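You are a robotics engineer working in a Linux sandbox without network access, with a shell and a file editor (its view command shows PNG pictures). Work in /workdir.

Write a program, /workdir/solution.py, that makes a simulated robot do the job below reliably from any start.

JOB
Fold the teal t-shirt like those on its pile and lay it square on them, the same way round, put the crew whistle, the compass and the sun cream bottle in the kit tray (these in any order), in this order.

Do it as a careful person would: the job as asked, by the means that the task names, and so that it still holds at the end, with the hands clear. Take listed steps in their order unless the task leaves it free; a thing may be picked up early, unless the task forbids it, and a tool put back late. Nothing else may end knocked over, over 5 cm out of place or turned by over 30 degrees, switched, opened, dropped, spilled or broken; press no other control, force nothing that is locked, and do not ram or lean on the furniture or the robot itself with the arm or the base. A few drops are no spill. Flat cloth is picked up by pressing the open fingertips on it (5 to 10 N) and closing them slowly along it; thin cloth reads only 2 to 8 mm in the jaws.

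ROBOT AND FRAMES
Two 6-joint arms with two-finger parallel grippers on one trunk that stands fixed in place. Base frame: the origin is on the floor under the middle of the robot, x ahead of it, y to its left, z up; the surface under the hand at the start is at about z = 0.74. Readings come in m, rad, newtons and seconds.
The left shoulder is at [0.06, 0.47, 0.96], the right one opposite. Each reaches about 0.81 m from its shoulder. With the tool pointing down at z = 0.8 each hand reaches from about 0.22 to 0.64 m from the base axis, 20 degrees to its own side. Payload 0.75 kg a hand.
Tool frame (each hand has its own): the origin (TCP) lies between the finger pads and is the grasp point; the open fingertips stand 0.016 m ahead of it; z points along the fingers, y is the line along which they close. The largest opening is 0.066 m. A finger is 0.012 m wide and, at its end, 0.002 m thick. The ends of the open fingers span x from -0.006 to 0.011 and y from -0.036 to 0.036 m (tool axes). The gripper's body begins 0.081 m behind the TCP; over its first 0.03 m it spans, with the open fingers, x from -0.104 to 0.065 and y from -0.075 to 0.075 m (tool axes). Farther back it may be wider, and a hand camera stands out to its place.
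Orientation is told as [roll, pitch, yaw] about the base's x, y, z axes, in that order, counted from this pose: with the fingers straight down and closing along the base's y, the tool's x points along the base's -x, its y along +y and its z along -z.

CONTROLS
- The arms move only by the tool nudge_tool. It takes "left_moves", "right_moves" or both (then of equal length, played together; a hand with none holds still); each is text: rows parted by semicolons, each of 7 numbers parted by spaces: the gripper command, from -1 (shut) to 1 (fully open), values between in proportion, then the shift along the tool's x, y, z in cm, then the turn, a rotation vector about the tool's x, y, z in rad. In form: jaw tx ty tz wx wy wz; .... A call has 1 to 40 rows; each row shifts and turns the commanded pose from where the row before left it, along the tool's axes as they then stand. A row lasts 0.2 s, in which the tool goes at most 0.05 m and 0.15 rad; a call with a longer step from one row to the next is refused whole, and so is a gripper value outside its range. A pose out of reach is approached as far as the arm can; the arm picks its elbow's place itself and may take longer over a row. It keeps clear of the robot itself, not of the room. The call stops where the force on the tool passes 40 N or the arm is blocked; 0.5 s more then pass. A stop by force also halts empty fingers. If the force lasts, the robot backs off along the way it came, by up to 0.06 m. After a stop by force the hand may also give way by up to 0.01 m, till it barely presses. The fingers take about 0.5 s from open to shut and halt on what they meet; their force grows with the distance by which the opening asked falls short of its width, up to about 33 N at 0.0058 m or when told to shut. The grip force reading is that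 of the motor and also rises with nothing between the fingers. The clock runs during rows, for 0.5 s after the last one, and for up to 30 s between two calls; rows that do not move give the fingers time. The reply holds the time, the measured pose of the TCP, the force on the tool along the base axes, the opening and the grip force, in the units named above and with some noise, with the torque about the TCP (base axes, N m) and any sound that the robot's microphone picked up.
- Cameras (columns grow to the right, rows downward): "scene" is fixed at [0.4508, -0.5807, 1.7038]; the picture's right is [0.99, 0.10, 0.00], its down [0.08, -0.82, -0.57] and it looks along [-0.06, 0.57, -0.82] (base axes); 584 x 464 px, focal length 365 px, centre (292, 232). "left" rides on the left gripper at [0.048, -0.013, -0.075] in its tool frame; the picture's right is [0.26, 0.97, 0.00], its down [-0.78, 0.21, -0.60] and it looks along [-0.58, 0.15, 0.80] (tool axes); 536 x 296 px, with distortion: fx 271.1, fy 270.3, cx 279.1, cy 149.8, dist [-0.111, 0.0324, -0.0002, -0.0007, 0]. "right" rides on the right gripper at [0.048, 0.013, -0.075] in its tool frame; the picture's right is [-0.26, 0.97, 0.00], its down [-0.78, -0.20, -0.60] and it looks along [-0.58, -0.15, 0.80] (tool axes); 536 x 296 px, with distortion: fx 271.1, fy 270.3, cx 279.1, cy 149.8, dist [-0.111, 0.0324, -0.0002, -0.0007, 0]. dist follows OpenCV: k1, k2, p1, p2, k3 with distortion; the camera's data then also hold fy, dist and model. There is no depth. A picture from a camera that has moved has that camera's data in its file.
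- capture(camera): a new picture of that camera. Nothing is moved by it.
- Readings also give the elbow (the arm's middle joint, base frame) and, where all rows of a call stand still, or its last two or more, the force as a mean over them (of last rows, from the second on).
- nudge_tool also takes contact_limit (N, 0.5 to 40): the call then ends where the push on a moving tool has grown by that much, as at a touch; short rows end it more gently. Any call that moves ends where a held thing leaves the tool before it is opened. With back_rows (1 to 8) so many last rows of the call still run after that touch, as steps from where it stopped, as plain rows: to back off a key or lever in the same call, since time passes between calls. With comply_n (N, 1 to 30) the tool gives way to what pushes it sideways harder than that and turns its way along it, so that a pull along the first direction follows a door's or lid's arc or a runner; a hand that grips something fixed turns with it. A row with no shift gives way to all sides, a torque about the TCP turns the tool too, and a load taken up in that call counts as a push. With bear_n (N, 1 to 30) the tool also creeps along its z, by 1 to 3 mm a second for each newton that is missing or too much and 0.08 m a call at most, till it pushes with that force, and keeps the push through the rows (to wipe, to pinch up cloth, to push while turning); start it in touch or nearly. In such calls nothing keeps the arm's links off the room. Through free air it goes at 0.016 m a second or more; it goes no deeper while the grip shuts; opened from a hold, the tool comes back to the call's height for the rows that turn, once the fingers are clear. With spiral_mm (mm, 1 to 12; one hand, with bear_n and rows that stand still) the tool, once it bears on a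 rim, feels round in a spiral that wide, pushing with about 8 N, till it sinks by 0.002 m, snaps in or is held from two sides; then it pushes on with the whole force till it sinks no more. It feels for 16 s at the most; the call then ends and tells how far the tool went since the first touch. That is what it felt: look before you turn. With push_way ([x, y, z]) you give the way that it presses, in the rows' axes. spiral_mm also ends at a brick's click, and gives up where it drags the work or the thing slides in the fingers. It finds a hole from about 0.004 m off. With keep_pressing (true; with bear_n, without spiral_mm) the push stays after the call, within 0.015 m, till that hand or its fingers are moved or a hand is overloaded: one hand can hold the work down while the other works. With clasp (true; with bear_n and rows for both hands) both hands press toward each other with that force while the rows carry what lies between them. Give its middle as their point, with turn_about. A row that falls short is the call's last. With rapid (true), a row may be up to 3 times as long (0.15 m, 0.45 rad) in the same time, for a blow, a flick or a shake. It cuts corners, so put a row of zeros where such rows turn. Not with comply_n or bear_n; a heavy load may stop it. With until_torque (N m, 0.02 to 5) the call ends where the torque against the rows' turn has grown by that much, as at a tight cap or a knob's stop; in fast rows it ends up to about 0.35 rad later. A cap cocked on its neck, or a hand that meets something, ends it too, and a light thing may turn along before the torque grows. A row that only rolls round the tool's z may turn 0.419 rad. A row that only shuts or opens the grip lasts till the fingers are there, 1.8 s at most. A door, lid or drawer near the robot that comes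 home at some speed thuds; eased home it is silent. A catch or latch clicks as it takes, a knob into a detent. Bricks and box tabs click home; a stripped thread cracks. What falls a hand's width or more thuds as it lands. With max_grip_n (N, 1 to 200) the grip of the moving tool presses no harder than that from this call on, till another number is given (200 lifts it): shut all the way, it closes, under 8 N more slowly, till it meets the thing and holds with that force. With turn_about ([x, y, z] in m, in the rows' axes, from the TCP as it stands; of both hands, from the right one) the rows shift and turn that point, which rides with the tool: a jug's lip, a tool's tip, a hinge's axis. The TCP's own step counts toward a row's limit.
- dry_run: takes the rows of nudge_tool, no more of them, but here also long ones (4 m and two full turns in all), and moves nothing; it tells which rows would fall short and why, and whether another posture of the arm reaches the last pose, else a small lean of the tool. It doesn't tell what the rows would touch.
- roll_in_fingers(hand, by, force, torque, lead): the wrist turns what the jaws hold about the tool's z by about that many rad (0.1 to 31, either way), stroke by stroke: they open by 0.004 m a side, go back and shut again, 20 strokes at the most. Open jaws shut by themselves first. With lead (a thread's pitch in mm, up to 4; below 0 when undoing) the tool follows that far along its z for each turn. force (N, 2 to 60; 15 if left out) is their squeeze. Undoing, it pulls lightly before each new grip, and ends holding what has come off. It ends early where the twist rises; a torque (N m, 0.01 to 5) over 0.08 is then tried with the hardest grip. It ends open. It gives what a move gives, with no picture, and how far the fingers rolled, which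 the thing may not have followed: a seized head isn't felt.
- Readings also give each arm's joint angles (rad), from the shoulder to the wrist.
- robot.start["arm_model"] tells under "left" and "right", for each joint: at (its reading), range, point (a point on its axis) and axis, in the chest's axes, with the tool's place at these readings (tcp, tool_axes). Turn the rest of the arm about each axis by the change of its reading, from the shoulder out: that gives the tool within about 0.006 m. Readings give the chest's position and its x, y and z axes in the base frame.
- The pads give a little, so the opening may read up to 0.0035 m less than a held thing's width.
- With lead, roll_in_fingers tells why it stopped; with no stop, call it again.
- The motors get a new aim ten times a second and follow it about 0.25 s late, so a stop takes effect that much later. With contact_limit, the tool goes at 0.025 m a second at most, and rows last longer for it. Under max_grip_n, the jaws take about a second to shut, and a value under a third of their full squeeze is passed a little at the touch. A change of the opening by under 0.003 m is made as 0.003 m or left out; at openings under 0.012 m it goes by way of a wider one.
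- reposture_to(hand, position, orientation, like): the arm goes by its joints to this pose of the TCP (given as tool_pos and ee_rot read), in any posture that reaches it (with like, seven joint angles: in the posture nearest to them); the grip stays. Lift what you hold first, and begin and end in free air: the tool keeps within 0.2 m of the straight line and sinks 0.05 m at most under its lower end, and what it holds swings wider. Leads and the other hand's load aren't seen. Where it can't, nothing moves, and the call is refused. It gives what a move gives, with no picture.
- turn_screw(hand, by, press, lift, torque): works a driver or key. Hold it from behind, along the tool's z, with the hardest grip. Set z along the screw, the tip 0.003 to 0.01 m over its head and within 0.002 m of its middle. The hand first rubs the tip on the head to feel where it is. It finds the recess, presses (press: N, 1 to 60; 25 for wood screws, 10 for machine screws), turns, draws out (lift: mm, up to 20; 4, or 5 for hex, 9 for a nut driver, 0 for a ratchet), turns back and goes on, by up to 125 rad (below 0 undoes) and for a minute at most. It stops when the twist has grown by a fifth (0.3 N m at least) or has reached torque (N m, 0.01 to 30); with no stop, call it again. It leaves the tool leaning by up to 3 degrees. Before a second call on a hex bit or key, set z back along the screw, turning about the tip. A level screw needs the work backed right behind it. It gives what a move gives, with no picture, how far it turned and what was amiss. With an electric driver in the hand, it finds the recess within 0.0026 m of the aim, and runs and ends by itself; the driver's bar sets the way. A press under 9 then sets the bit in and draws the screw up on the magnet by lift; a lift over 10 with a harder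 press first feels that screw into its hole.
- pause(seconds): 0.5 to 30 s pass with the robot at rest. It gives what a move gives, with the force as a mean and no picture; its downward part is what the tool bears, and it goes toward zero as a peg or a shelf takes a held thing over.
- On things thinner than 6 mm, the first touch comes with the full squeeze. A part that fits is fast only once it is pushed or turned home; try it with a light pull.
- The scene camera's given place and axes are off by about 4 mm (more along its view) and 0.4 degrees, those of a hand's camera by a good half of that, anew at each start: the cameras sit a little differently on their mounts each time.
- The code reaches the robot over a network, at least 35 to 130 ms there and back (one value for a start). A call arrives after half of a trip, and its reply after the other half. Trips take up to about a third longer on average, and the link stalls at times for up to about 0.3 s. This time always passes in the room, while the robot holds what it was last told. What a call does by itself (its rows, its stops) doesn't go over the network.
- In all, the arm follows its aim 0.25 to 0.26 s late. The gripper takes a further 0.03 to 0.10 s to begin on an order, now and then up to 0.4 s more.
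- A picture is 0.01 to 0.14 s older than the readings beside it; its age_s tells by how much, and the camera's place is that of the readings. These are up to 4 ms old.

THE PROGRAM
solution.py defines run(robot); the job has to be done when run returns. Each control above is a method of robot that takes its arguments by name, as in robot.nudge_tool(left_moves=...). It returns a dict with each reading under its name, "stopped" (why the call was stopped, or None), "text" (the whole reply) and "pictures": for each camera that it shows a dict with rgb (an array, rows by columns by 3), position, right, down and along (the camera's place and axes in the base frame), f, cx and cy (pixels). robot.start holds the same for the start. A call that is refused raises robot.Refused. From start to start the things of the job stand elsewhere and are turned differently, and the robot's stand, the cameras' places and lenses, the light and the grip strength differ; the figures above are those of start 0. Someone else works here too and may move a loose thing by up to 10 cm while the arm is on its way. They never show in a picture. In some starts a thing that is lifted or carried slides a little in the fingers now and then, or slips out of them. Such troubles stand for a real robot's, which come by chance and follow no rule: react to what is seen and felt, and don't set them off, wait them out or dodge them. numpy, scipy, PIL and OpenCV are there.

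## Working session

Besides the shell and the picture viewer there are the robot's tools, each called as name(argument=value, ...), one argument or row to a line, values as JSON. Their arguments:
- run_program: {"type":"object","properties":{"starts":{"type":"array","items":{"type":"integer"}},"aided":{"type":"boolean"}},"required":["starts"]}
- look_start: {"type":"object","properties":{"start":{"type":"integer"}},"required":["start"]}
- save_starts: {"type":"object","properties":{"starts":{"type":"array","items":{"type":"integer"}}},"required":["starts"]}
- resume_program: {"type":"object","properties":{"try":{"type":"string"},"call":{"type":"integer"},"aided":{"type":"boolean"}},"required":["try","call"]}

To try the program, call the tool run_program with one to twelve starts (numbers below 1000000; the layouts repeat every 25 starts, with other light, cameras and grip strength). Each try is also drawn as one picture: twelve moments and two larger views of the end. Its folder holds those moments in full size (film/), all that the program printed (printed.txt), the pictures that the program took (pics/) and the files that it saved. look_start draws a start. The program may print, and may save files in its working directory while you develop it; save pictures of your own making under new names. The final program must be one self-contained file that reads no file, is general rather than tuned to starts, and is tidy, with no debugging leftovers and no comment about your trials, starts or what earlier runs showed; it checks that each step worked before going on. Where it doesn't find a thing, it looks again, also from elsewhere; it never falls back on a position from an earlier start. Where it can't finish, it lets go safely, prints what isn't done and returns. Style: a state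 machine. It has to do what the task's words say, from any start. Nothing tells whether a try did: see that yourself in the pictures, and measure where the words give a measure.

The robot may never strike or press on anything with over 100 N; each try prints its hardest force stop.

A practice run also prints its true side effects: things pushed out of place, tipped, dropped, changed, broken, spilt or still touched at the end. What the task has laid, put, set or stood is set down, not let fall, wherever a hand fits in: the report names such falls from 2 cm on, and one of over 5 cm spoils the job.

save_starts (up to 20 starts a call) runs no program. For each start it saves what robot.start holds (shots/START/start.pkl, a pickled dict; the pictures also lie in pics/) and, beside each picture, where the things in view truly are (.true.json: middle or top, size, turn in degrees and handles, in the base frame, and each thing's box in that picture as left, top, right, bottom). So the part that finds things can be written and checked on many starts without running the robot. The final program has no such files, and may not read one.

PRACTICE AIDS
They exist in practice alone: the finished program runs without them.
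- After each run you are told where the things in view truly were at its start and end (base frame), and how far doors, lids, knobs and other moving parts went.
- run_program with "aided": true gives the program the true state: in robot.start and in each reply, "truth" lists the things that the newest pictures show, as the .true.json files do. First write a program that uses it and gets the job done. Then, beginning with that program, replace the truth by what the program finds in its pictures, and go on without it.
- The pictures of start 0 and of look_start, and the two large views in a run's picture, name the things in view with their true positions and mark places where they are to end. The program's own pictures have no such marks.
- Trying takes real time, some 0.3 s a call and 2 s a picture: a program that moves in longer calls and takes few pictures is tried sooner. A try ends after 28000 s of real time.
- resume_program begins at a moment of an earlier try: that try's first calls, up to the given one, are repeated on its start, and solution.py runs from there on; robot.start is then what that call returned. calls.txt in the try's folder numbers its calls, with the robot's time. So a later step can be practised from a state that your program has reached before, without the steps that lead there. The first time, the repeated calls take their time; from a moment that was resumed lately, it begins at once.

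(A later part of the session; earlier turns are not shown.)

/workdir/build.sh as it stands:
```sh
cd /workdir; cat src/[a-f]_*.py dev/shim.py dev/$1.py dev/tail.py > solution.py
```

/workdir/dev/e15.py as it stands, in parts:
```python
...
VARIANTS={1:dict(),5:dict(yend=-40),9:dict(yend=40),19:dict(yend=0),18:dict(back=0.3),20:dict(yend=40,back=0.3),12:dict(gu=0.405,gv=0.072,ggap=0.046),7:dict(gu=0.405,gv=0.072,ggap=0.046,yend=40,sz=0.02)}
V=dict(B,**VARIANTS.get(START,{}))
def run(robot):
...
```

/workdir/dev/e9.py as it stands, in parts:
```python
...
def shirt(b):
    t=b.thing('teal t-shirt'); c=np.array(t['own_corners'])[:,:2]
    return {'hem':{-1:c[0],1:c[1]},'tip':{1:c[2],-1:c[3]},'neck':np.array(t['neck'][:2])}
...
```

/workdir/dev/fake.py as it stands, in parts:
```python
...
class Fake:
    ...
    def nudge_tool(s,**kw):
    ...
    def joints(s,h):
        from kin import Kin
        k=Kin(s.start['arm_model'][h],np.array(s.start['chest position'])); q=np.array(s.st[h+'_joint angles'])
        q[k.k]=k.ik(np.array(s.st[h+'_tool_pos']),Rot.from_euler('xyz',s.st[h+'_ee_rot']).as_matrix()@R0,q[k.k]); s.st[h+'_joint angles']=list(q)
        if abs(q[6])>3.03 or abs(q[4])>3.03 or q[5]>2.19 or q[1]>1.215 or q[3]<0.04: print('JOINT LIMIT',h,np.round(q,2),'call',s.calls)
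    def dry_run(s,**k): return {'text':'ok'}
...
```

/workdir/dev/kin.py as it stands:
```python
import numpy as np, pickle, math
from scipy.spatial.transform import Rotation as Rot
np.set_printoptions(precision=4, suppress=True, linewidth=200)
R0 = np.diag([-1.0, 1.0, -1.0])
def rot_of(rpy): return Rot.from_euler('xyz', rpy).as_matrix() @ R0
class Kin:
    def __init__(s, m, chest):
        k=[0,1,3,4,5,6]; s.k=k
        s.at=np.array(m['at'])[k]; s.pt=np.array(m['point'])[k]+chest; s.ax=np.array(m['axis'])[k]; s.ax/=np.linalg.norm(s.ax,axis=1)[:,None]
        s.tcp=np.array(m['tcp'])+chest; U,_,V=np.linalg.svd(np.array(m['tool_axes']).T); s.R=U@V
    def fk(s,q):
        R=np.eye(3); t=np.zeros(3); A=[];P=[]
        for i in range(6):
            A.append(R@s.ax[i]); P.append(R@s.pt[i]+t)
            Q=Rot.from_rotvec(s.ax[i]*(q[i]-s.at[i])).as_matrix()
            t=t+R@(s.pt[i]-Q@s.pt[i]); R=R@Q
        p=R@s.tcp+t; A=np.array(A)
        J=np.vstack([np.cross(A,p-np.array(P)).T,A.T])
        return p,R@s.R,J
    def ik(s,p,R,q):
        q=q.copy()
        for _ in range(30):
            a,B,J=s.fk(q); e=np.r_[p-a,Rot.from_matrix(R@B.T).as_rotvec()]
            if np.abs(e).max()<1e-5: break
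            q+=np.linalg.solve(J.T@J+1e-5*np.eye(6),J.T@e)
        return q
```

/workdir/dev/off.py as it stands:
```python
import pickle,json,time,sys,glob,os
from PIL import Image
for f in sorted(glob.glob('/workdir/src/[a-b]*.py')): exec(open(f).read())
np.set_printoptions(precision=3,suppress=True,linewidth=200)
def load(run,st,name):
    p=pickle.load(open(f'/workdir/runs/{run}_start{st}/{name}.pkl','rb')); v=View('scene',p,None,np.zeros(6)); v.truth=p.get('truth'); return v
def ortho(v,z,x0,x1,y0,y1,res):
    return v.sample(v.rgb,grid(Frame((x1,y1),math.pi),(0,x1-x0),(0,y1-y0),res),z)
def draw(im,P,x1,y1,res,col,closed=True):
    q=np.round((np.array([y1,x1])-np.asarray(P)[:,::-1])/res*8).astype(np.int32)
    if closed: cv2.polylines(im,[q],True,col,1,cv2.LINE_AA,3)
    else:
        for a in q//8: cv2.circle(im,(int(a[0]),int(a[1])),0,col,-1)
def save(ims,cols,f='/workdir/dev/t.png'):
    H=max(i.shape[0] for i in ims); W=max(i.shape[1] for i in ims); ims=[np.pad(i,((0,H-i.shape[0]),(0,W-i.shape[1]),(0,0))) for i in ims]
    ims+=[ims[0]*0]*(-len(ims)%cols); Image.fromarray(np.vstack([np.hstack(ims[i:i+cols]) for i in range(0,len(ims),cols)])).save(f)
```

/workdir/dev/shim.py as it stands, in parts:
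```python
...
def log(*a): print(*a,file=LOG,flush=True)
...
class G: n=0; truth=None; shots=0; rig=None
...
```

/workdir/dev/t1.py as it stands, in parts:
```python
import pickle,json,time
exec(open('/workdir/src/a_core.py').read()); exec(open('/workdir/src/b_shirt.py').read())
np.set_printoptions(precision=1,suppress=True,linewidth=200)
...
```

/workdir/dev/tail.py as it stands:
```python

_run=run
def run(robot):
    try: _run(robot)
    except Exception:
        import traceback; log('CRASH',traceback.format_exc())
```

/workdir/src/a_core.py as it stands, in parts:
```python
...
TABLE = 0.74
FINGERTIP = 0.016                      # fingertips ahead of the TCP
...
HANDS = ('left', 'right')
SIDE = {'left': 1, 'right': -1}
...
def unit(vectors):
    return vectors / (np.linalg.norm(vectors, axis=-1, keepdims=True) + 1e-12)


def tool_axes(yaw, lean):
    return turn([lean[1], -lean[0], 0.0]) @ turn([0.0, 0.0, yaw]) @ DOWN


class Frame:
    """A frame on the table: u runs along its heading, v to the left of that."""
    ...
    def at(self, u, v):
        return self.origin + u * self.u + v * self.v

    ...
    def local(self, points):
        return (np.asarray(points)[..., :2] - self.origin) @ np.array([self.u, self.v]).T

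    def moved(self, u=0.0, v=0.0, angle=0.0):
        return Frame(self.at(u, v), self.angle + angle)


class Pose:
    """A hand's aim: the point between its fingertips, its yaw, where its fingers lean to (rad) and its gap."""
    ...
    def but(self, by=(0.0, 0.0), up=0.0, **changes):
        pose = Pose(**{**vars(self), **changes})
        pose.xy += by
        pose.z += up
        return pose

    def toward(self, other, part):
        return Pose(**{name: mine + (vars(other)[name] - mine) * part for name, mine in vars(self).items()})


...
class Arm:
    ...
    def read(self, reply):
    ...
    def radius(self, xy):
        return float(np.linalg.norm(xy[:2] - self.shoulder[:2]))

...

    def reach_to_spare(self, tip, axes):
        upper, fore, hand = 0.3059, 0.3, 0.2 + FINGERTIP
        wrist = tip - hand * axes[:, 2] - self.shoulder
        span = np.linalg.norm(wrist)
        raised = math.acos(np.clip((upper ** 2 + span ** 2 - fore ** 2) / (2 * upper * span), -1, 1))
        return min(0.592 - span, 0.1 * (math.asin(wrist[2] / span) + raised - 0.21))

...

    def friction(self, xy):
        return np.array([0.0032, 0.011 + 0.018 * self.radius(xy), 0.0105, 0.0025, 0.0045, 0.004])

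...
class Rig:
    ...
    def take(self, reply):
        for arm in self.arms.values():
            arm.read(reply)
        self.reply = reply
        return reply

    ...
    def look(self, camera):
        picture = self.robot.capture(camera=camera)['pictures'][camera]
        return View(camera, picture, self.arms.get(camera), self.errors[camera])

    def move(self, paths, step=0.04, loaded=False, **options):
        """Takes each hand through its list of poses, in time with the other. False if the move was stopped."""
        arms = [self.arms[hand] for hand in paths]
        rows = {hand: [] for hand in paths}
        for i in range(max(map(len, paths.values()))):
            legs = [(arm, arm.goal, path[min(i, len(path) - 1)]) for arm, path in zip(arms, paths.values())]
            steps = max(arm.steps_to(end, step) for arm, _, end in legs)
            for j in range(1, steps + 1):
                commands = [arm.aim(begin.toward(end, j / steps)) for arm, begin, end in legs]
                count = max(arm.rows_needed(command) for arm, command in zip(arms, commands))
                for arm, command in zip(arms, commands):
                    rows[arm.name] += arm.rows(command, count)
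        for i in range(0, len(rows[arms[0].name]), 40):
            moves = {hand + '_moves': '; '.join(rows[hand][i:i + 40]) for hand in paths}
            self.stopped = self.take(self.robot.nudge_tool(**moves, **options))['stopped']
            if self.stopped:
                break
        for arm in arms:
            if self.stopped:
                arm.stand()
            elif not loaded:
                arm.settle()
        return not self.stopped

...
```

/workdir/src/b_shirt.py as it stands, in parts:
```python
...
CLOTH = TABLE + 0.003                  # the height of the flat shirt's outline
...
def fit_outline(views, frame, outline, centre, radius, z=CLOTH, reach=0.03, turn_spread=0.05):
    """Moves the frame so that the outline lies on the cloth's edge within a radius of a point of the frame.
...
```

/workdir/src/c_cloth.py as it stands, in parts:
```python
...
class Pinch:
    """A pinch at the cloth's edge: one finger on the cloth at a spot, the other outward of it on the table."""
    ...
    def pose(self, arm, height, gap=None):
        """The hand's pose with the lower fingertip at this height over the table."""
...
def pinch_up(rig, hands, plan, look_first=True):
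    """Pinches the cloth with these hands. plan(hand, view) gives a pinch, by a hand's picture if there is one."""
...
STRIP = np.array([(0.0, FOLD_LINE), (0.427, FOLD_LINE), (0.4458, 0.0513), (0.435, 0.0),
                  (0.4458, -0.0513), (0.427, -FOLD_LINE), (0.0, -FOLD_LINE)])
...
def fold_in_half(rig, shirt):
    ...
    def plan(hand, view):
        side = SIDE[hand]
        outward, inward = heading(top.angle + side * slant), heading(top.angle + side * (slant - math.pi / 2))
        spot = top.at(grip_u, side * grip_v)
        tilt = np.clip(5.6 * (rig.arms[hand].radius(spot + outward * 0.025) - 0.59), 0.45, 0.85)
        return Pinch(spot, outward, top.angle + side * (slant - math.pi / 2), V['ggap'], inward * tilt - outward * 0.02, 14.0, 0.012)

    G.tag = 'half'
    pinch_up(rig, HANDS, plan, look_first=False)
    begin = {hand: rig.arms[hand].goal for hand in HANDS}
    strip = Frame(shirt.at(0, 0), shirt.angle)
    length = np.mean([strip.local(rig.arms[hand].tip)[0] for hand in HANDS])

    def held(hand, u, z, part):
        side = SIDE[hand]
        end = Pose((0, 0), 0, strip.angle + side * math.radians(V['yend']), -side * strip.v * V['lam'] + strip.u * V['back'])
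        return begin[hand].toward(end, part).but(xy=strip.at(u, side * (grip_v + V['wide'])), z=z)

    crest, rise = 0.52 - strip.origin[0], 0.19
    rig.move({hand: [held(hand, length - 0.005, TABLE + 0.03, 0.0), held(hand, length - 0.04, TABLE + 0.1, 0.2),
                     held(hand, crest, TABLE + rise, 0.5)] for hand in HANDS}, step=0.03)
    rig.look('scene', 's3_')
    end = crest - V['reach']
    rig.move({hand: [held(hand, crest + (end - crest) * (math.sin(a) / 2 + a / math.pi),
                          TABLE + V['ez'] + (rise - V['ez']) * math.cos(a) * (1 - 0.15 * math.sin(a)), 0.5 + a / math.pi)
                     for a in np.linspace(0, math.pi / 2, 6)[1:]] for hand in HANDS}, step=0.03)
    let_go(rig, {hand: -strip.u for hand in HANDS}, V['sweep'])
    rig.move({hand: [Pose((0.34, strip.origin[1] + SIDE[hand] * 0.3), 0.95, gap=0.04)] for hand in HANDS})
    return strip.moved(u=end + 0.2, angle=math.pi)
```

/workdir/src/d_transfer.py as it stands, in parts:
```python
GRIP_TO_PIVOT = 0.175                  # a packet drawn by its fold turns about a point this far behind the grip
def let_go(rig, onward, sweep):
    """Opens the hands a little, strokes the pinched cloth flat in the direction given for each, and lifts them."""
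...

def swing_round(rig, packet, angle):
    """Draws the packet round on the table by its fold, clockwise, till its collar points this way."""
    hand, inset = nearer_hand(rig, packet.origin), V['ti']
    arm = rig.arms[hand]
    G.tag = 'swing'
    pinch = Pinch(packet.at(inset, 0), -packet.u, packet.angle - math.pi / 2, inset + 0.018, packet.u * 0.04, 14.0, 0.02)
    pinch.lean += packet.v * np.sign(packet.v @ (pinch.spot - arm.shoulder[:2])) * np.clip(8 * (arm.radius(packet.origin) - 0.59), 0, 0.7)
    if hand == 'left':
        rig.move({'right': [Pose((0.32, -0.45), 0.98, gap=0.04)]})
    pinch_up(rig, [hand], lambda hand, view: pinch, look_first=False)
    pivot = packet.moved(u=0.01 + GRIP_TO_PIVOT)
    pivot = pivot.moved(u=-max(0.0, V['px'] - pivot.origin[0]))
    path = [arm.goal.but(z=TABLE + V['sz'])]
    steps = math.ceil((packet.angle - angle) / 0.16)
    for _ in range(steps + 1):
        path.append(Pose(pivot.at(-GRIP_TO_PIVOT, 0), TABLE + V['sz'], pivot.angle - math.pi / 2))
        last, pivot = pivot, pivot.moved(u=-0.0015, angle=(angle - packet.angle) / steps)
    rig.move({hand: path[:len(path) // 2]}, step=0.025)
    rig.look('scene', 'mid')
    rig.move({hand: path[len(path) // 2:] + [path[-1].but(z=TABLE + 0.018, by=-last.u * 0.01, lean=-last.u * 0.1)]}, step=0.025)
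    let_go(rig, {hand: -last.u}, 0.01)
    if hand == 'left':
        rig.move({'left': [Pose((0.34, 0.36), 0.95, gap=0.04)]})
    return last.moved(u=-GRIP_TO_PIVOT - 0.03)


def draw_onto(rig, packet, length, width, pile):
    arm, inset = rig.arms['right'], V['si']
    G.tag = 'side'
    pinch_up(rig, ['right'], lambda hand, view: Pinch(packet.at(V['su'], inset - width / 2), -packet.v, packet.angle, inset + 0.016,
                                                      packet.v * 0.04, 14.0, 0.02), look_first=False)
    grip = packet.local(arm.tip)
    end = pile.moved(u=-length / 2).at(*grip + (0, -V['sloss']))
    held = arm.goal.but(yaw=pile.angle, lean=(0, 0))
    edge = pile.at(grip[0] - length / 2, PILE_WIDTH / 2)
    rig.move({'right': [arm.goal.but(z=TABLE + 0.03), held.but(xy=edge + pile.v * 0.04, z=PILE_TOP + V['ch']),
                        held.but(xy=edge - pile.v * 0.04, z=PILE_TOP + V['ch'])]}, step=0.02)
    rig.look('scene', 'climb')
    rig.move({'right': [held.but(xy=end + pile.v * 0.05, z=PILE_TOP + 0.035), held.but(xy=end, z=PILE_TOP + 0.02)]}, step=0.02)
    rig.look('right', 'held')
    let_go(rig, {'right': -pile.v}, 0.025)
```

```bash
cd /workdir; for s in 1 5 9 19 18 20 12 7; do echo "== $s"; grep  "PINCH\|!\|FAILED\|CRASH\|   top\|packet\|RESULT" runs/019_start$s/log.txt | cut -c1-130 | tr '\n' '|' | sed 's/  */ /g'; echo; done; N=200 python dev/show.py 019 1,5,9,19,18,20,12,7 6 look_down_r2:c:0.17:0.755 look_down_r3:c:0.17:0.755 look_down_r4:p:0.17:0.79
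```

```text
== 1
PINCH hem {'l': 0.0023, 'r': 0.0}|PINCH hem {'r': 0.0025}|PINCH slv {'l': 0.0025, 'r': 0.0021}| top [ 0.4199 -0.0048] -0.01187529568686502 [0.208 0.4 ]|PINCH half {'l': 0.0029, 'r': 0.0034}| packet [0.0743 0.0108] -0.028 [0.068 0.228] [0. 0.104 0.107 0.23 ]|PINCH swing {'l': 0.0057}| packet [-0.003 -0.0023] -0.098 [0.304 0.128] [-0.004 0.099 0.104 0.218]|PINCH side {'r': 0.008}| packet [0.0051 0.0085] 0.001 [0.164 0.144] [0. nan 0.098 0.2 ]|RESULT [-0.004 0.094] neck [0.065 0.031] [[0.042, -0.095], [0.161, 0.169], [0.005, 0.298], [-0.116, 0.121]] 0.817|
== 5
PINCH hem {'l': 0.0029, 'r': 0.0026}|PINCH slv {'l': 0.0021, 'r': 0.0029}| top [0.4263 0.0011] 0.012354038846781839 [0.04 0.316]|PINCH half {'l': 0.0031, 'r': 0.0021}| packet [0.0839 0.0008] 0.011 [0.236 0.22 ] [0. 0.099 0.097 0.231]|PINCH swing {'l': 0.0042}| packet [0.0055 0.002 ] -0.17 [0.412 0.204] [-0.001 0.098 0.098 0.23 ]|PINCH side {'r': 0.0091}| packet [0.0034 0.0195] -0.014 [0.16 0.196] [0.001 nan 0.098 0.218]|RESULT [-0.016 0.016] neck [0.07 0.001] [[0.056, -0.087], [0.114, 0.101], [-0.099, 0.117], [-0.103, -0.079]] 0.827|
== 9
PINCH hem {'l': 0.0024, 'r': 0.0024}|PINCH slv {'l': 0.0029, 'r': 0.0024}| top [ 0.4211 -0.0061] -0.0022619415717508888 [0.156 0.376]|PINCH half {'l': 0.0032, 'r': 0.003}| packet [ 0.1077 -0.0012] 0.047 [0.176 0.168] [0. 0.098 0.098 0.209]|PINCH swing {'l': 0.008}| packet [-0.0081 0.0003] -0.258 [0.384 0.12 ] [-0.001 0.098 0.098 0.203]|PINCH side {'r': 0.0074}| packet [0.0045 0.0205] -0.042 [0.22 0.116] [0. 0.095 0.098 0.211]|RESULT [-0. 0.018] neck [ 0.007 -0.014] [[0.085, -0.086], [0.115, 0.097], [-0.07, 0.128], [-0.101, -0.054]] 0.832|
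== 19
PINCH hem {'l': 0.0035, 'r': 0.0032}|PINCH slv {'l': 0.0024, 'r': 0.0024}| top [ 0.4259 -0.0027] -0.012361043831075407 [0.076 0.256]|PINCH half {'l': 0.0046, 'r': 0.0028}| packet [0.0909 0.0111] -0.066 [0.232 0.212] [0.001 0.097 0.095 0.215]|PINCH swing {'l': 0.008}| packet [-0.0053 -0.0027] -0.141 [0.284 0.128] [-0.002 0.094 0.095 0.209]|PINCH side {'r': 0.008}| packet [0.0051 0.0199] -0.021 [0.252 0.14 ] [0. 0.095 0.098 0.214]|RESULT [-0.001 0.024] neck [ 0.097 -0.002] [[0.086, -0.09], [0.12, 0.096], [-0.074, 0.136], [-0.104, -0.052]] 0.82|
== 18
PINCH hem {'l': 0.0029, 'r': 0.0021}|PINCH slv {'l': 0.0026, 'r': 0.0023}| top [ 0.4237 -0.001 ] -3.714999388261639e-05 [0.06 0.32]|PINCH half {'l': 0.0034, 'r': 0.0039}| ! left hand out of reach, approached as far as the arm can: row 4 (row 4: the arm can't take that pose from this posture; sh| ! right hand out of reach, approached as far as the arm can: row 4 (row 4: the arm can't take that pose from this posture; s| packet [ 0.0785 -0.0053] -0.01 [0.12 0.204] [0.001 0.11 0.097 0.234]|PINCH swing {'l': 0.006}| ! left hand out of reach, approached as far as the arm can: row 20 (row 20: joint 2 at its end (1 is at the shoulder); short| ! left hand out of reach, approached as far as the arm can: row 4 (row 4: joint 2 at its end (1 is at the shoulder); short b| ! left hand out of reach, approached as far as the arm can: row 4 (row 4: joint 6 at its end (1 is at the shoulder); short b| ! left hand out of reach, approached as far as the arm can: row 19 (row 19: joint 6 at its end (1 is at the shoulder); short| packet [ 0.0636 -0.0122] 0.133 [0.056 0.04 ] [-0.015 0.115 0.092 0.237]|PINCH side {'r': 0.0078}| packet [0.0062 0.0072] 0.021 [0.228 0.128] [0.001 0.098 0.098 0.224]| ! left hand out of reach, approached as far as the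 arm can: row 1 (row 1: joint 6 at its end (1 is at the shoulder); short b|RESULT [0.007 0.014] neck [-0.008 0.097] [[-0.067, -0.088], [0.124, -0.047], [0.061, 0.156], [-0.103, 0.115]] 0.819|
== 20
PINCH hem {'l': 0.0028, 'r': 0.0022}|PINCH slv {'l': 0.0022, 'r': 0.0022}| top [ 0.4159 -0.0072] -0.059823315510182926 [0.128 0.296]|PINCH half {'l': 0.0034, 'r': 0.0034}| ! right hand out of reach, approached as far as the arm can: row 1 (row 1: joint 4 at its end (1 is at the shoulder); short | ! right hand out of reach, approached as far as the arm can: row 10 (row 10: joint 4 at its end (1 is at the shoulder); shor| packet [0. 0.0003] -0.022 [0.016 0. ] [nan nan nan nan]| ! right hand out of reach, approached as far as the arm can: row 10 (row 10: joint 4 at its end (1 is at the shoulder); shor| ! right hand out of reach, approached as far as the arm can: row 9 (row 9: joint 4 at its end (1 is at the shoulder); short | ! right hand out of reach, approached as far as the arm can: row 2 (row 2: joint 4 at its end (1 is at the shoulder); short |PINCH swing {'r': 0.0}| ! right hand out of reach, approached as far as the arm can: row 1 (row 1: joint 4 at its end (1 is at the shoulder); short | ! right hand out of reach, approached as far as the arm can: row 2 (row 2: joint 4 at its end (1 is at the shoulder); short | ! right hand out of reach, approached as far as the arm can: row 2 (row 2: joint 4 at its end (1 is at the shoulder); short |PINCH swing {'r': 0.0}| ! right hand out of reach, approached as far as the arm can: row 1 (row 1: joint 4 at its end (1 is at the shoulder); short | ! right hand out of reach, approached as far as the arm can: row 1 (row 1: joint 4 at its end (1 is at the shoulder); short | ! right hand out of reach, approached as far as the arm can: row 1 (row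 1: joint 4 at its end (1 is at the shoulder); short |PINCH swing {'r': 0.0}| ! right hand out of reach, approached as far as the arm can: row 1 (row 1: joint 4 at its end (1 is at the shoulder); short | ! right hand out of reach, approached as far as the arm can: row 1 (row 1: joint 4 at its end (1 is at the shoulder); short | ! right hand out of reach, approached as far as the arm can: row 1 (row 1: joint 4 at its end (1 is at the shoulder); short |PINCH swing {'r': 0.0}|FAILED the cloth could not be pinched| ! right hand out of reach, approached as far as the arm can: row 1 (row 1: joint 4 at its end (1 is at the shoulder); short |RESULT [-0.105 0.385] neck [-0.078 0.389] [[-0.214, 0.278], [-0.022, 0.294], [-0.025, 0.485], [-0.225, 0.471]] 0.803|
== 12
PINCH hem {'l': 0.0043, 'r': 0.0027}|PINCH slv {'l': 0.0031, 'r': 0.0027}| top [ 0.4169 -0.0046] -0.027426981905903515 [0.212 0.348]|PINCH half {'l': 0.0047, 'r': 0.0035}| packet [ 0.0732 -0.0091] 0.015 [0.152 0.176] [-0. 0.106 0.098 0.237]|PINCH swing {'l': 0.0066}| packet [-0.0031 0.0045] -0.107 [0.344 0.128] [-0. 0.097 0.098 0.235]|PINCH side {'r': 0.009}| packet [-0.001 0.0043] 0.0 [0.228 0.156] [-0. 0.119 0.098 0.209]|RESULT [-0.022 0.018] neck [0.056 0.016] [[0.101, -0.04], [0.114, 0.088], [-0.104, 0.112], [-0.111, -0.073]] 0.826|
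== 7
PINCH hem {'l': 0.0024, 'r': 0.0024}|PINCH slv {'l': 0.0024, 'r': 0.0024}| top [ 0.4225 -0.0085] -0.0304541909729723 [0.112 0.344]|PINCH half {'l': 0.0031, 'r': 0.0031}| packet [ 0.1014 -0.02 ] 0.093 [0.188 0.148] [0. 0.096 0.096 0.221]|PINCH swing {'l': 0.0077}| packet [ 0.0081 -0.0005] -0.286 [0.316 0.14 ] [0. 0.097 0.096 0.215]|PINCH side {'r': 0.0048}| packet [0.0058 0.0092] 0.001 [0.224 0.152] [0.001 0.11 0.098 0.228]|RESULT [0.008 0.036] neck [0.016 0.02 ] [[0.094, -0.089], [0.137, 0.092], [-0.054, 0.144], [-0.088, -0.037]] 0.833|
```

View /workdir/dev/t.png

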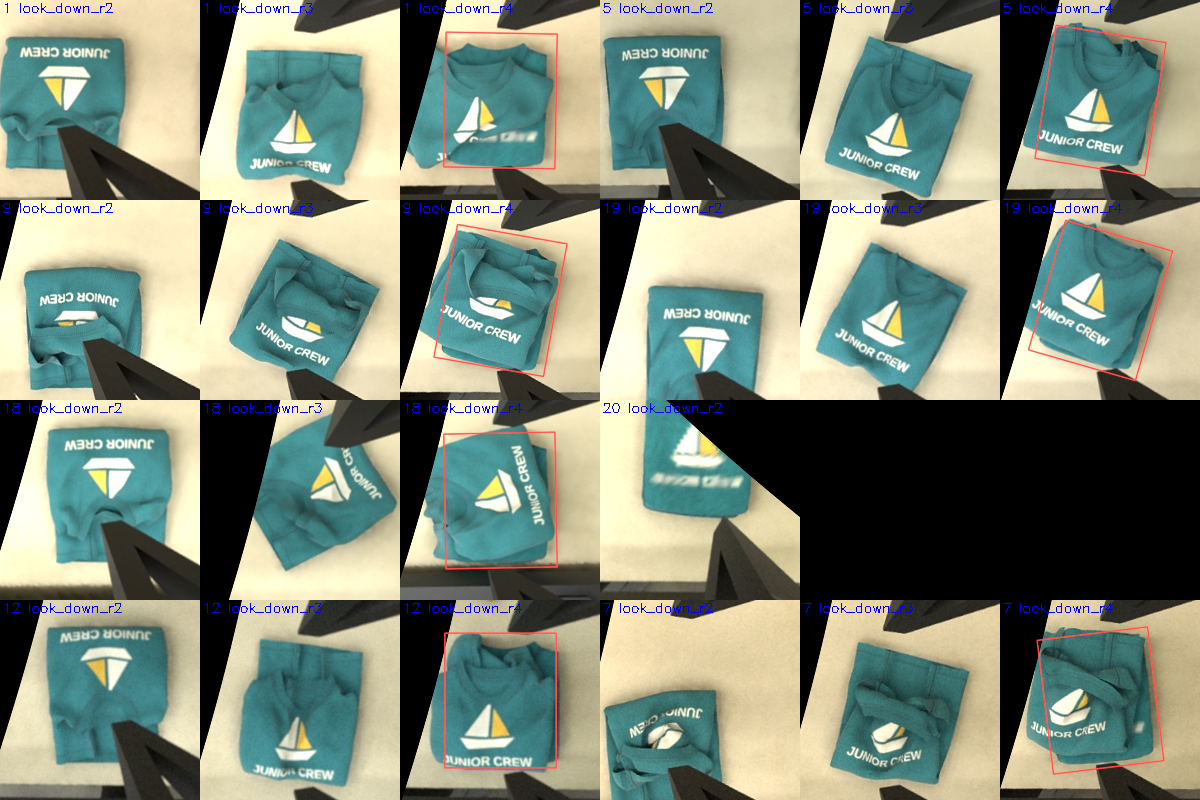

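```bash
cd /workdir && grep -A12 "PINCH half" runs/019_start20/log.txt | cut -c1-260; grep -A8 "PINCH half" runs/019_start18/log.txt | cut -c1-250 | tail -4;  for s in 1 5 9 19 12 7; do grep "s2_0\|s3_0\|f_0" runs/019_start$s/log.txt | cut -c1-50 | tr '\n' ' '; echo; done; python dev/show.py 019 5,19,9 4 s3_0:0.42:0.05:0.25:-0.83 f_0:0.34:0.05:0.16:-0.76 mid0:0.45:0:0.2:-0.76 climb0:0.36:-0.17:0.22:-0.78
```

```text
PINCH half {'l': 0.0034, 'r': 0.0034}
fold_in_ha c54 t=92/588 l [0.52  0.016 0.931] e=[-1. -3.  1.] tilt=33 F=[ 0.  1. -3.] gap=0.0034 
fold_in_ha c54 t=92/588 r [ 0.519 -0.124  0.93 ] e=[-0.  2.  0.] tilt=29 F=[-0.  1. -3.] gap=0.0031 
     s3_0 c55 [[0.218, -0.092, 0.753], [0.221, -0.018, 0.753], [0.469, -0.086, 0.881], [0.488, -0.013, 0.889]] [0.556, -0.046, 0.916] 0.944
fold_in_ha c56 t=96/650 l [0.329 0.023 0.771] e=[-2.  2. -3.] tilt=32 F=[ 1. -1.  2.] gap=0.0034 
fold_in_ha c56 t=96/650 r [ 0.329 -0.121  0.776] e=[0. 3. 2.] tilt=32 F=[1. 0. 1.] gap=0.0031 
let_go     c57 t=98/684 l [0.288 0.02  0.864] e=[ 2. -2.  4.] tilt=33 F=[-0.  0. -3.] gap=0.0252 
let_go     c57 t=98/684 r [ 0.288 -0.117  0.866] e=[4. 5. 6.] tilt=35 F=[-3.  1. -5.] gap=0.0252 
      ! right hand out of reach, approached as far as the arm can: row 1 (row 1: joint 4 at its end (1 is at the shoulder); short by 0.012 m and 0.052 rad)
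fold_in_ha c58 t=100/686 l [0.289 0.035 0.87 ] e=[ -51. -215.  -80.] tilt=31 F=[ 1. -4. -4.] gap=0.0283 
fold_in_ha c58 t=100/686 r [ 0.287 -0.125  0.868] e=[-53. 224. -82.] tilt=33 F=[-1.  2. -4.] gap=0.0283 
      ! right hand out of reach, approached as far as the arm can: row 10 (row 10: joint 4 at its end (1 is at the shoulder); short by 0.006 m and 0.07 rad)
look_down  c60 t=106/693 r [ 0.33  -0.412  1.025] e=[ -91. -354.  -35.] tilt=21 F=[-4. -1. -2.] gap=0.0661 
fold_in_ha c52 t=89/543 r [ 0.332 -0.069  0.776] e=[2. 1. 2.] tilt=33 F=[1. 1. 2.] gap=0.0021 
      ! left hand out of reach, approached as far as the arm can: row 4 (row 4: the arm can't take that pose from this posture; short by 0.006 m and 0.0 rad)
      ! right hand out of reach, approached as far as the arm can: row 4 (row 4: the arm can't take that pose from this posture; short by 0.014 m and 0.0 rad)
let_go     c53 t=90/567 l [0.292 0.074 0.769] e=[  7.   0. -91.] tilt=32 F=[ 3. -4. -4.] gap=0.0252 
     s2_0 c48 [[0.2, 0.007, 0.75], [0.201, 0.088,       s3_0 c59 [[0.235, 0.007, 0.751], [0.241, 0.08      f_0 c65 [[0.236, 0.007, 0.751], [0.242, 0.089 
     s2_0 c41 [[0.193, 0.005, 0.753], [0.198, 0.07      s3_0 c52 [[0.218, 0.004, 0.754], [0.224, 0.07      f_0 c58 [[0.218, 0.003, 0.754], [0.224, 0.072 
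     s2_0 c42 [[0.21, 0.019, 0.749], [0.202, 0.076      s3_0 c53 [[0.239, 0.015, 0.749], [0.231, 0.07      f_0 c59 [[0.239, 0.013, 0.749], [0.231, 0.075 
     s2_0 c42 [[0.201, 0.025, 0.757], [0.195, 0.07      s3_0 c53 [[0.231, 0.027, 0.756], [0.23, 0.081      f_0 c59 [[0.231, 0.024, 0.755], [0.23, 0.082, 
     s2_0 c42 [[0.188, 0.011, 0.761], [0.201, 0.06      s3_0 c53 [[0.226, 0.022, 0.762], [0.236, 0.07      f_0 c59 [[0.226, 0.021, 0.763], [0.236, 0.072 
     s2_0 c42 [[0.195, 0.004, 0.752], [0.194, 0.07      s3_0 c53 [[0.214, 0.009, 0.752], [0.212, 0.08      f_0 c59 [[0.214, 0.01, 0.753], [0.213, 0.088, 
```

View /workdir/dev/t.png

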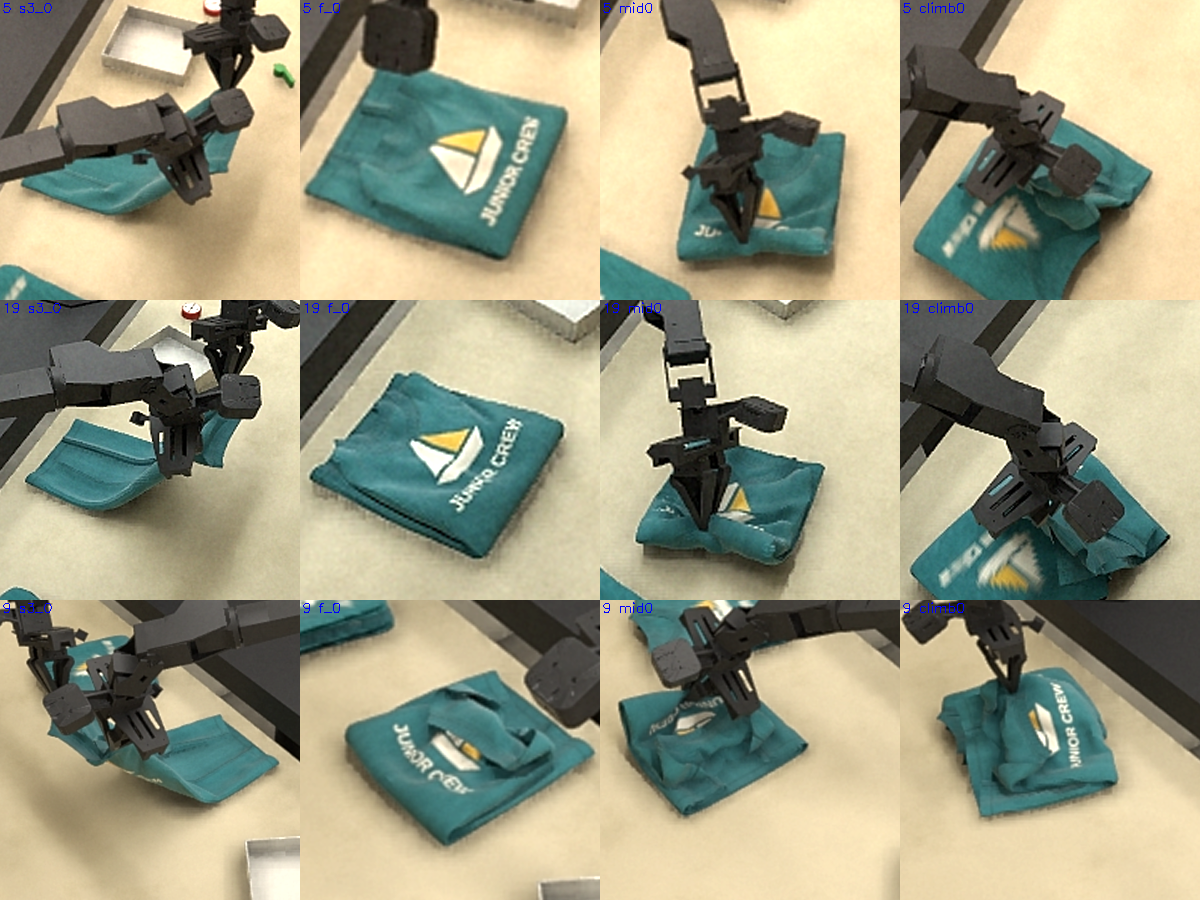

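```bash
cd /workdir && python - <<'E'
s=open('/workdir/src/a_core.py').read()
a=s.index("    def reach_to_spare("); b=s.index("    def friction(")
s=s[:a]+'''    def margins(self, tip, axes):
        """The reach that the arm has to spare, and how far its wrist is from the straight posture where it would flip."""
        upper, fore, hand = 0.3059, 0.3, 0.2 + FINGERTIP
        wrist = tip - hand * axes[:, 2] - self.shoulder
        span = np.linalg.norm(wrist)
        rise = math.asin(wrist[2] / span)
        raised = math.acos(np.clip((upper ** 2 + span ** 2 - fore ** 2) / (2 * upper * span), -1, 1))
        bend = math.atan2(-axes[2, 2], axes[:2, 2] @ unit(wrist[:2])) + rise - math.asin(upper / fore * min(0.98, math.sin(raised)))
        return min(0.592 - span, 0.1 * (rise + raised - 0.21)), bend - 0.22

    def place(self, pose):
        """The TCP and axes for a pose, with the fingers leant outward or inward as far as the arm needs."""
        outward = unit(pose.xy - self.shoulder[:2])

        def margins(tilt):
            return self.margins(pose.point, tool_axes(pose.yaw, pose.lean + outward * tilt))

        which = int(margins(0.0)[0] >= 0)
        step, bad, good = (0.1, -0.1)[which], 0.0, 0.0
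        while margins(good)[which] < 0 and abs(good) < 0.9:
            bad, good = good, good + step
        while abs(good - bad) > 1e-3:
            middle = (bad + good) / 2
            bad, good = (middle, good) if margins(middle)[which] < 0 else (bad, middle)
        axes = tool_axes(pose.yaw, pose.lean + outward * good)
        return pose.point - FINGERTIP * axes[:, 2], axes

'''+s[b:]
s=s.replace("""            self.stopped = self.take(self.robot.nudge_tool(**moves, **options))['stopped']
""","""            reply = self.take(self.robot.nudge_tool(**moves, **options))
            self.stopped = reply['stopped'] or ('out of reach' if 'out of reach' in reply['text'] else None)
""")
open('/workdir/src/a_core.py','w').write(s)

s=open('/workdir/src/c_cloth.py').read()
a=s.index("    begin = {hand: rig.arms[hand].goal for hand in HANDS}\n    strip")
s=s[:a]+'''    begin = {hand: rig.arms[hand].goal for hand in HANDS}
    strip = Frame(shirt.origin, math.atan2(*(top.at(0.42, 0) - shirt.origin)[::-1]))
    length = np.mean([strip.local(rig.arms[hand].tip)[0] for hand in HANDS])

    def held(hand, u, height, part):
        side = SIDE[hand]
        end = Pose((0, 0), 0, strip.angle + side * math.radians(V['yend']), -side * strip.v * V['lam'] + strip.u * V['back'])
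        return begin[hand].toward(end, part).but(xy=strip.at(u, side * (grip_v + V['wide'] * min(1, 0.5 + part))), z=TABLE + height)

    crest = 0.585 - strip.origin[0]
    rig.move({hand: [held(hand, length, 0.03, 0.0), held(hand, length - 0.01, 0.11, 0.2), held(hand, crest, 0.21, 0.5),
                     held(hand, crest - 0.15, 0.185, 1.0)] for hand in HANDS}, step=0.03)
    rig.look('scene', 's3_')
    hem, fit = fit_outline([rig.look(hand, 'hem_' + hand[0]) for hand in HANDS], strip.moved(u=crest - 0.29), STRIP, (0.0, 0.0), 0.125, CLOTH + 0.003, reach=0.04)
    log('   hem', hem.origin, strip.local(hem.origin) - (crest, 0), round(hem.angle - strip.angle, 2), fit)
    begin_u = crest - 0.15 - strip.local(hem.origin)[0]
    strip = Frame(hem.origin, strip.angle)
    rig.move({hand: [held(hand, begin_u + (V['end'] - begin_u) * math.sin(a) ** 0.8, V['ez'] + (0.185 - V['ez']) * (1 - a / (math.pi / 2)), 1.0)
                     for a in np.linspace(0, math.pi / 2, 5)[1:]] for hand in HANDS}, step=0.03)
    let_go(rig, {hand: -strip.u for hand in HANDS}, V['sweep'])
    rig.move({hand: [Pose((0.34, strip.origin[1] + SIDE[hand] * 0.3), 0.95, gap=0.04)] for hand in HANDS})
    return strip.moved(u=0.208, angle=math.pi)
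'''
open('/workdir/src/c_cloth.py','w').write(s)

s=open('/workdir/src/d_transfer.py').read()
a=s.index("def swing_round("); b=s.index("def draw_onto(")
s=s[:a]+'''def swing_path(arm, packet, angle):
    """Frames of the grip as the packet is drawn out and then round, clockwise, till its collar points this way."""
    pivot = packet.moved(u=0.01 + GRIP_TO_PIVOT)
    path = []
    while pivot.angle > angle + 0.16:
        ahead = pivot.moved(u=-0.015)
        if pivot.origin[0] < V['px'] and pivot.u[0] < -0.5 and arm.radius(ahead.at(-GRIP_TO_PIVOT, 0)) < 0.705:
            pivot = ahead
        else:
            pivot = pivot.moved(u=-0.001, angle=-0.1)
        path.append(pivot.moved(u=-GRIP_TO_PIVOT))
    return path


def swing_round(rig, packet, angle):
    left = rig.arms['left']
    hand = 'left' if max(left.radius(grip.origin) for grip in swing_path(left, packet, angle)) < 0.72 else 'right'
    arm, inset = rig.arms[hand], V['ti']
    G.tag = 'swing'
    pinch = Pinch(packet.at(inset, 0), -packet.u, packet.angle - math.pi / 2, inset + 0.018, packet.u * 0.04, 14.0, 0.02)
    pinch.lean += packet.v * np.sign(packet.v @ (pinch.spot - arm.shoulder[:2])) * np.clip(8 * (arm.radius(packet.origin) - 0.59), 0, 0.7)
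    if hand == 'left':
        rig.move({'right': [Pose((0.32, -0.45), 0.98, gap=0.04)]})
    pinch_up(rig, [hand], lambda hand, view: pinch, look_first=False)
    grips = swing_path(arm, packet, angle)
    path = [arm.goal.but(z=TABLE + V['sz'])] + [Pose(grip.origin, TABLE + V['sz'], grip.angle - math.pi / 2) for grip in grips]
    last = grips[-1]
    rig.move({hand: path + [path[-1].but(z=TABLE + 0.018, by=-last.u * 0.005, lean=-last.u * 0.1)]}, step=0.025)
    let_go(rig, {hand: -last.u}, 0.01)
    if hand == 'left':
        rig.move({'left': [Pose((0.34, 0.36), 0.95, gap=0.04)]})
    return last.moved(u=-0.03, angle=-0.13)


'''+s[b:]
s=s.replace("packet.angle, inset + 0.016,","packet.angle, inset + 0.018,")
open('/workdir/src/d_transfer.py','w').write(s)
s=open('/workdir/dev/e15.py').read()
a=s.index("V=dict(B")
s='''B=dict(hback=0.28,hin=0.006,gu=0.40,gv=0.068,phi=50,ggap=0.054,yend=-90,lam=0.42,back=0.0,wide=0.014,end=0.025,ez=0.03,rgap=0.025,sweep=0.04,sup=-0.004,ti=0.036,sz=0.028,px=0.435,si=0.044,su=0.115,sloss=0.022,ch=0.06)
VARIANTS={1:dict(),5:dict(yend=-60),9:dict(yend=-110),19:dict(yend=-30,lam=0.3),18:dict(yend=-60,wide=0.022),20:dict(wide=0.022),12:dict(yend=-60,gu=0.408,gv=0.064,phi=42,ggap=0.046,wide=0.012),7:dict(gu=0.408,gv=0.064,phi=42,ggap=0.046,wide=0.012),
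 10:dict(yend=-60,sup=-0.012),2:dict(sup=-0.012,rgap=0.016)}
'''+s[a:]
open('/workdir/dev/e15.py','w').write(s)
s=open('/workdir/dev/fake.py').read()
s=s.replace("or q[3]<0.04:","or q[3]<0.04 or q[5]<0.15:")
open('/workdir/dev/fake.py','w').write(s)
E
bash build.sh e15; for s in 9 20 18; do python dev/fake.py $s | awk '{print $3,$NF}' | uniq -c | tail -8; grep -A12 CRASH /tmp/fake_start$s/log.txt; done
```

```text
      6 right 76
      4 right 77
     12 right 78
      7 right 80
      7 right 82
     13 right 83
     14 right 85
      1 calls 86
      1 calls 14
CRASH Traceback (most recent call last):
  File "/workdir/solution.py", line 880, in run
    try: _run(robot)
         ~~~~^^^^^^^
  File "/workdir/solution.py", line 861, in run
    true=Frame(t['centre'][:2],math.radians(t['yaw']+90))
               ~^^^^^^^^^^
TypeError: 'NoneType' object is not subscriptable

      1 calls 14
CRASH Traceback (most recent call last):
  File "/workdir/solution.py", line 880, in run
    try: _run(robot)
         ~~~~^^^^^^^
  File "/workdir/solution.py", line 861, in run
    true=Frame(t['centre'][:2],math.radians(t['yaw']+90))
               ~^^^^^^^^^^
TypeError: 'NoneType' object is not subscriptable
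```

```bash
cd /workdir && python dev/fake.py 9 | head -5; grep "^[a-z].* c[0-9]* t=" /tmp/fake_start9/log.txt | awk '{t=$0; sub(/.*tilt=/,"",t); if (t+0>48) print substr($0,1,90)}' | head -3; sed -n '/def ik/,$p' dev/kin.py
```

```text
JOINT LIMIT right [ 0.6   1.16  0.    0.96  0.44  0.14 -0.46] call 49
JOINT LIMIT right [ 0.6   1.16  0.    0.97  0.51  0.13 -0.53] call 49
JOINT LIMIT right [ 0.6   1.16  0.    0.98  0.63  0.11 -0.65] call 49
JOINT LIMIT right [ 0.6   1.16  0.    0.99  0.89  0.08 -0.91] call 49
JOINT LIMIT right [ 0.61  1.26  0.    1.1   3.03  0.57 -3.06] call 49
press_and_ c50 t=88/3 r [ 0.64  -0.036  0.726] e=[-3. -1. -5.] tilt=100 F=[ 0.  0. 20.] ga
press_and_ c52 t=90/3 r [ 0.622 -0.015  0.726] e=[-3. -1. -3.] tilt=100 F=[ 0.  0. 20.] ga
    def ik(s,p,R,q):
        q=q.copy()
        for _ in range(30):
            a,B,J=s.fk(q); e=np.r_[p-a,Rot.from_matrix(R@B.T).as_rotvec()]
            if np.abs(e).max()<1e-5: break
            q+=np.linalg.solve(J.T@J+1e-5*np.eye(6),J.T@e)
        return qException ignored on flushing sys.stdout:
BrokenPipeError: [Errno 32] Broken pipe
```

```bash
cd /workdir && sed -i 's/- 0.59), 0.45, 0.85)/- 0.59), 0.45, 0.66)/' src/c_cloth.py && bash build.sh e15 && cat > dev/sum.sh <<'E'
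r=$1; shift; for s in $(echo $1 | tr ',' ' '); do echo -n "== $s: "; grep  "${2:-!\|FAILED\|CRASH\|RESULT}" /workdir/runs/${r}_start$s/log.txt | sed 's/hand out of reach, approached as far as the arm can//; s/(1 is at the shoulder)//; s/  */ /g' | cut -c1-${3:-110} | head -${4:-9} | tr '\n' '|'; echo; done
E
```

```text
(no output)
```

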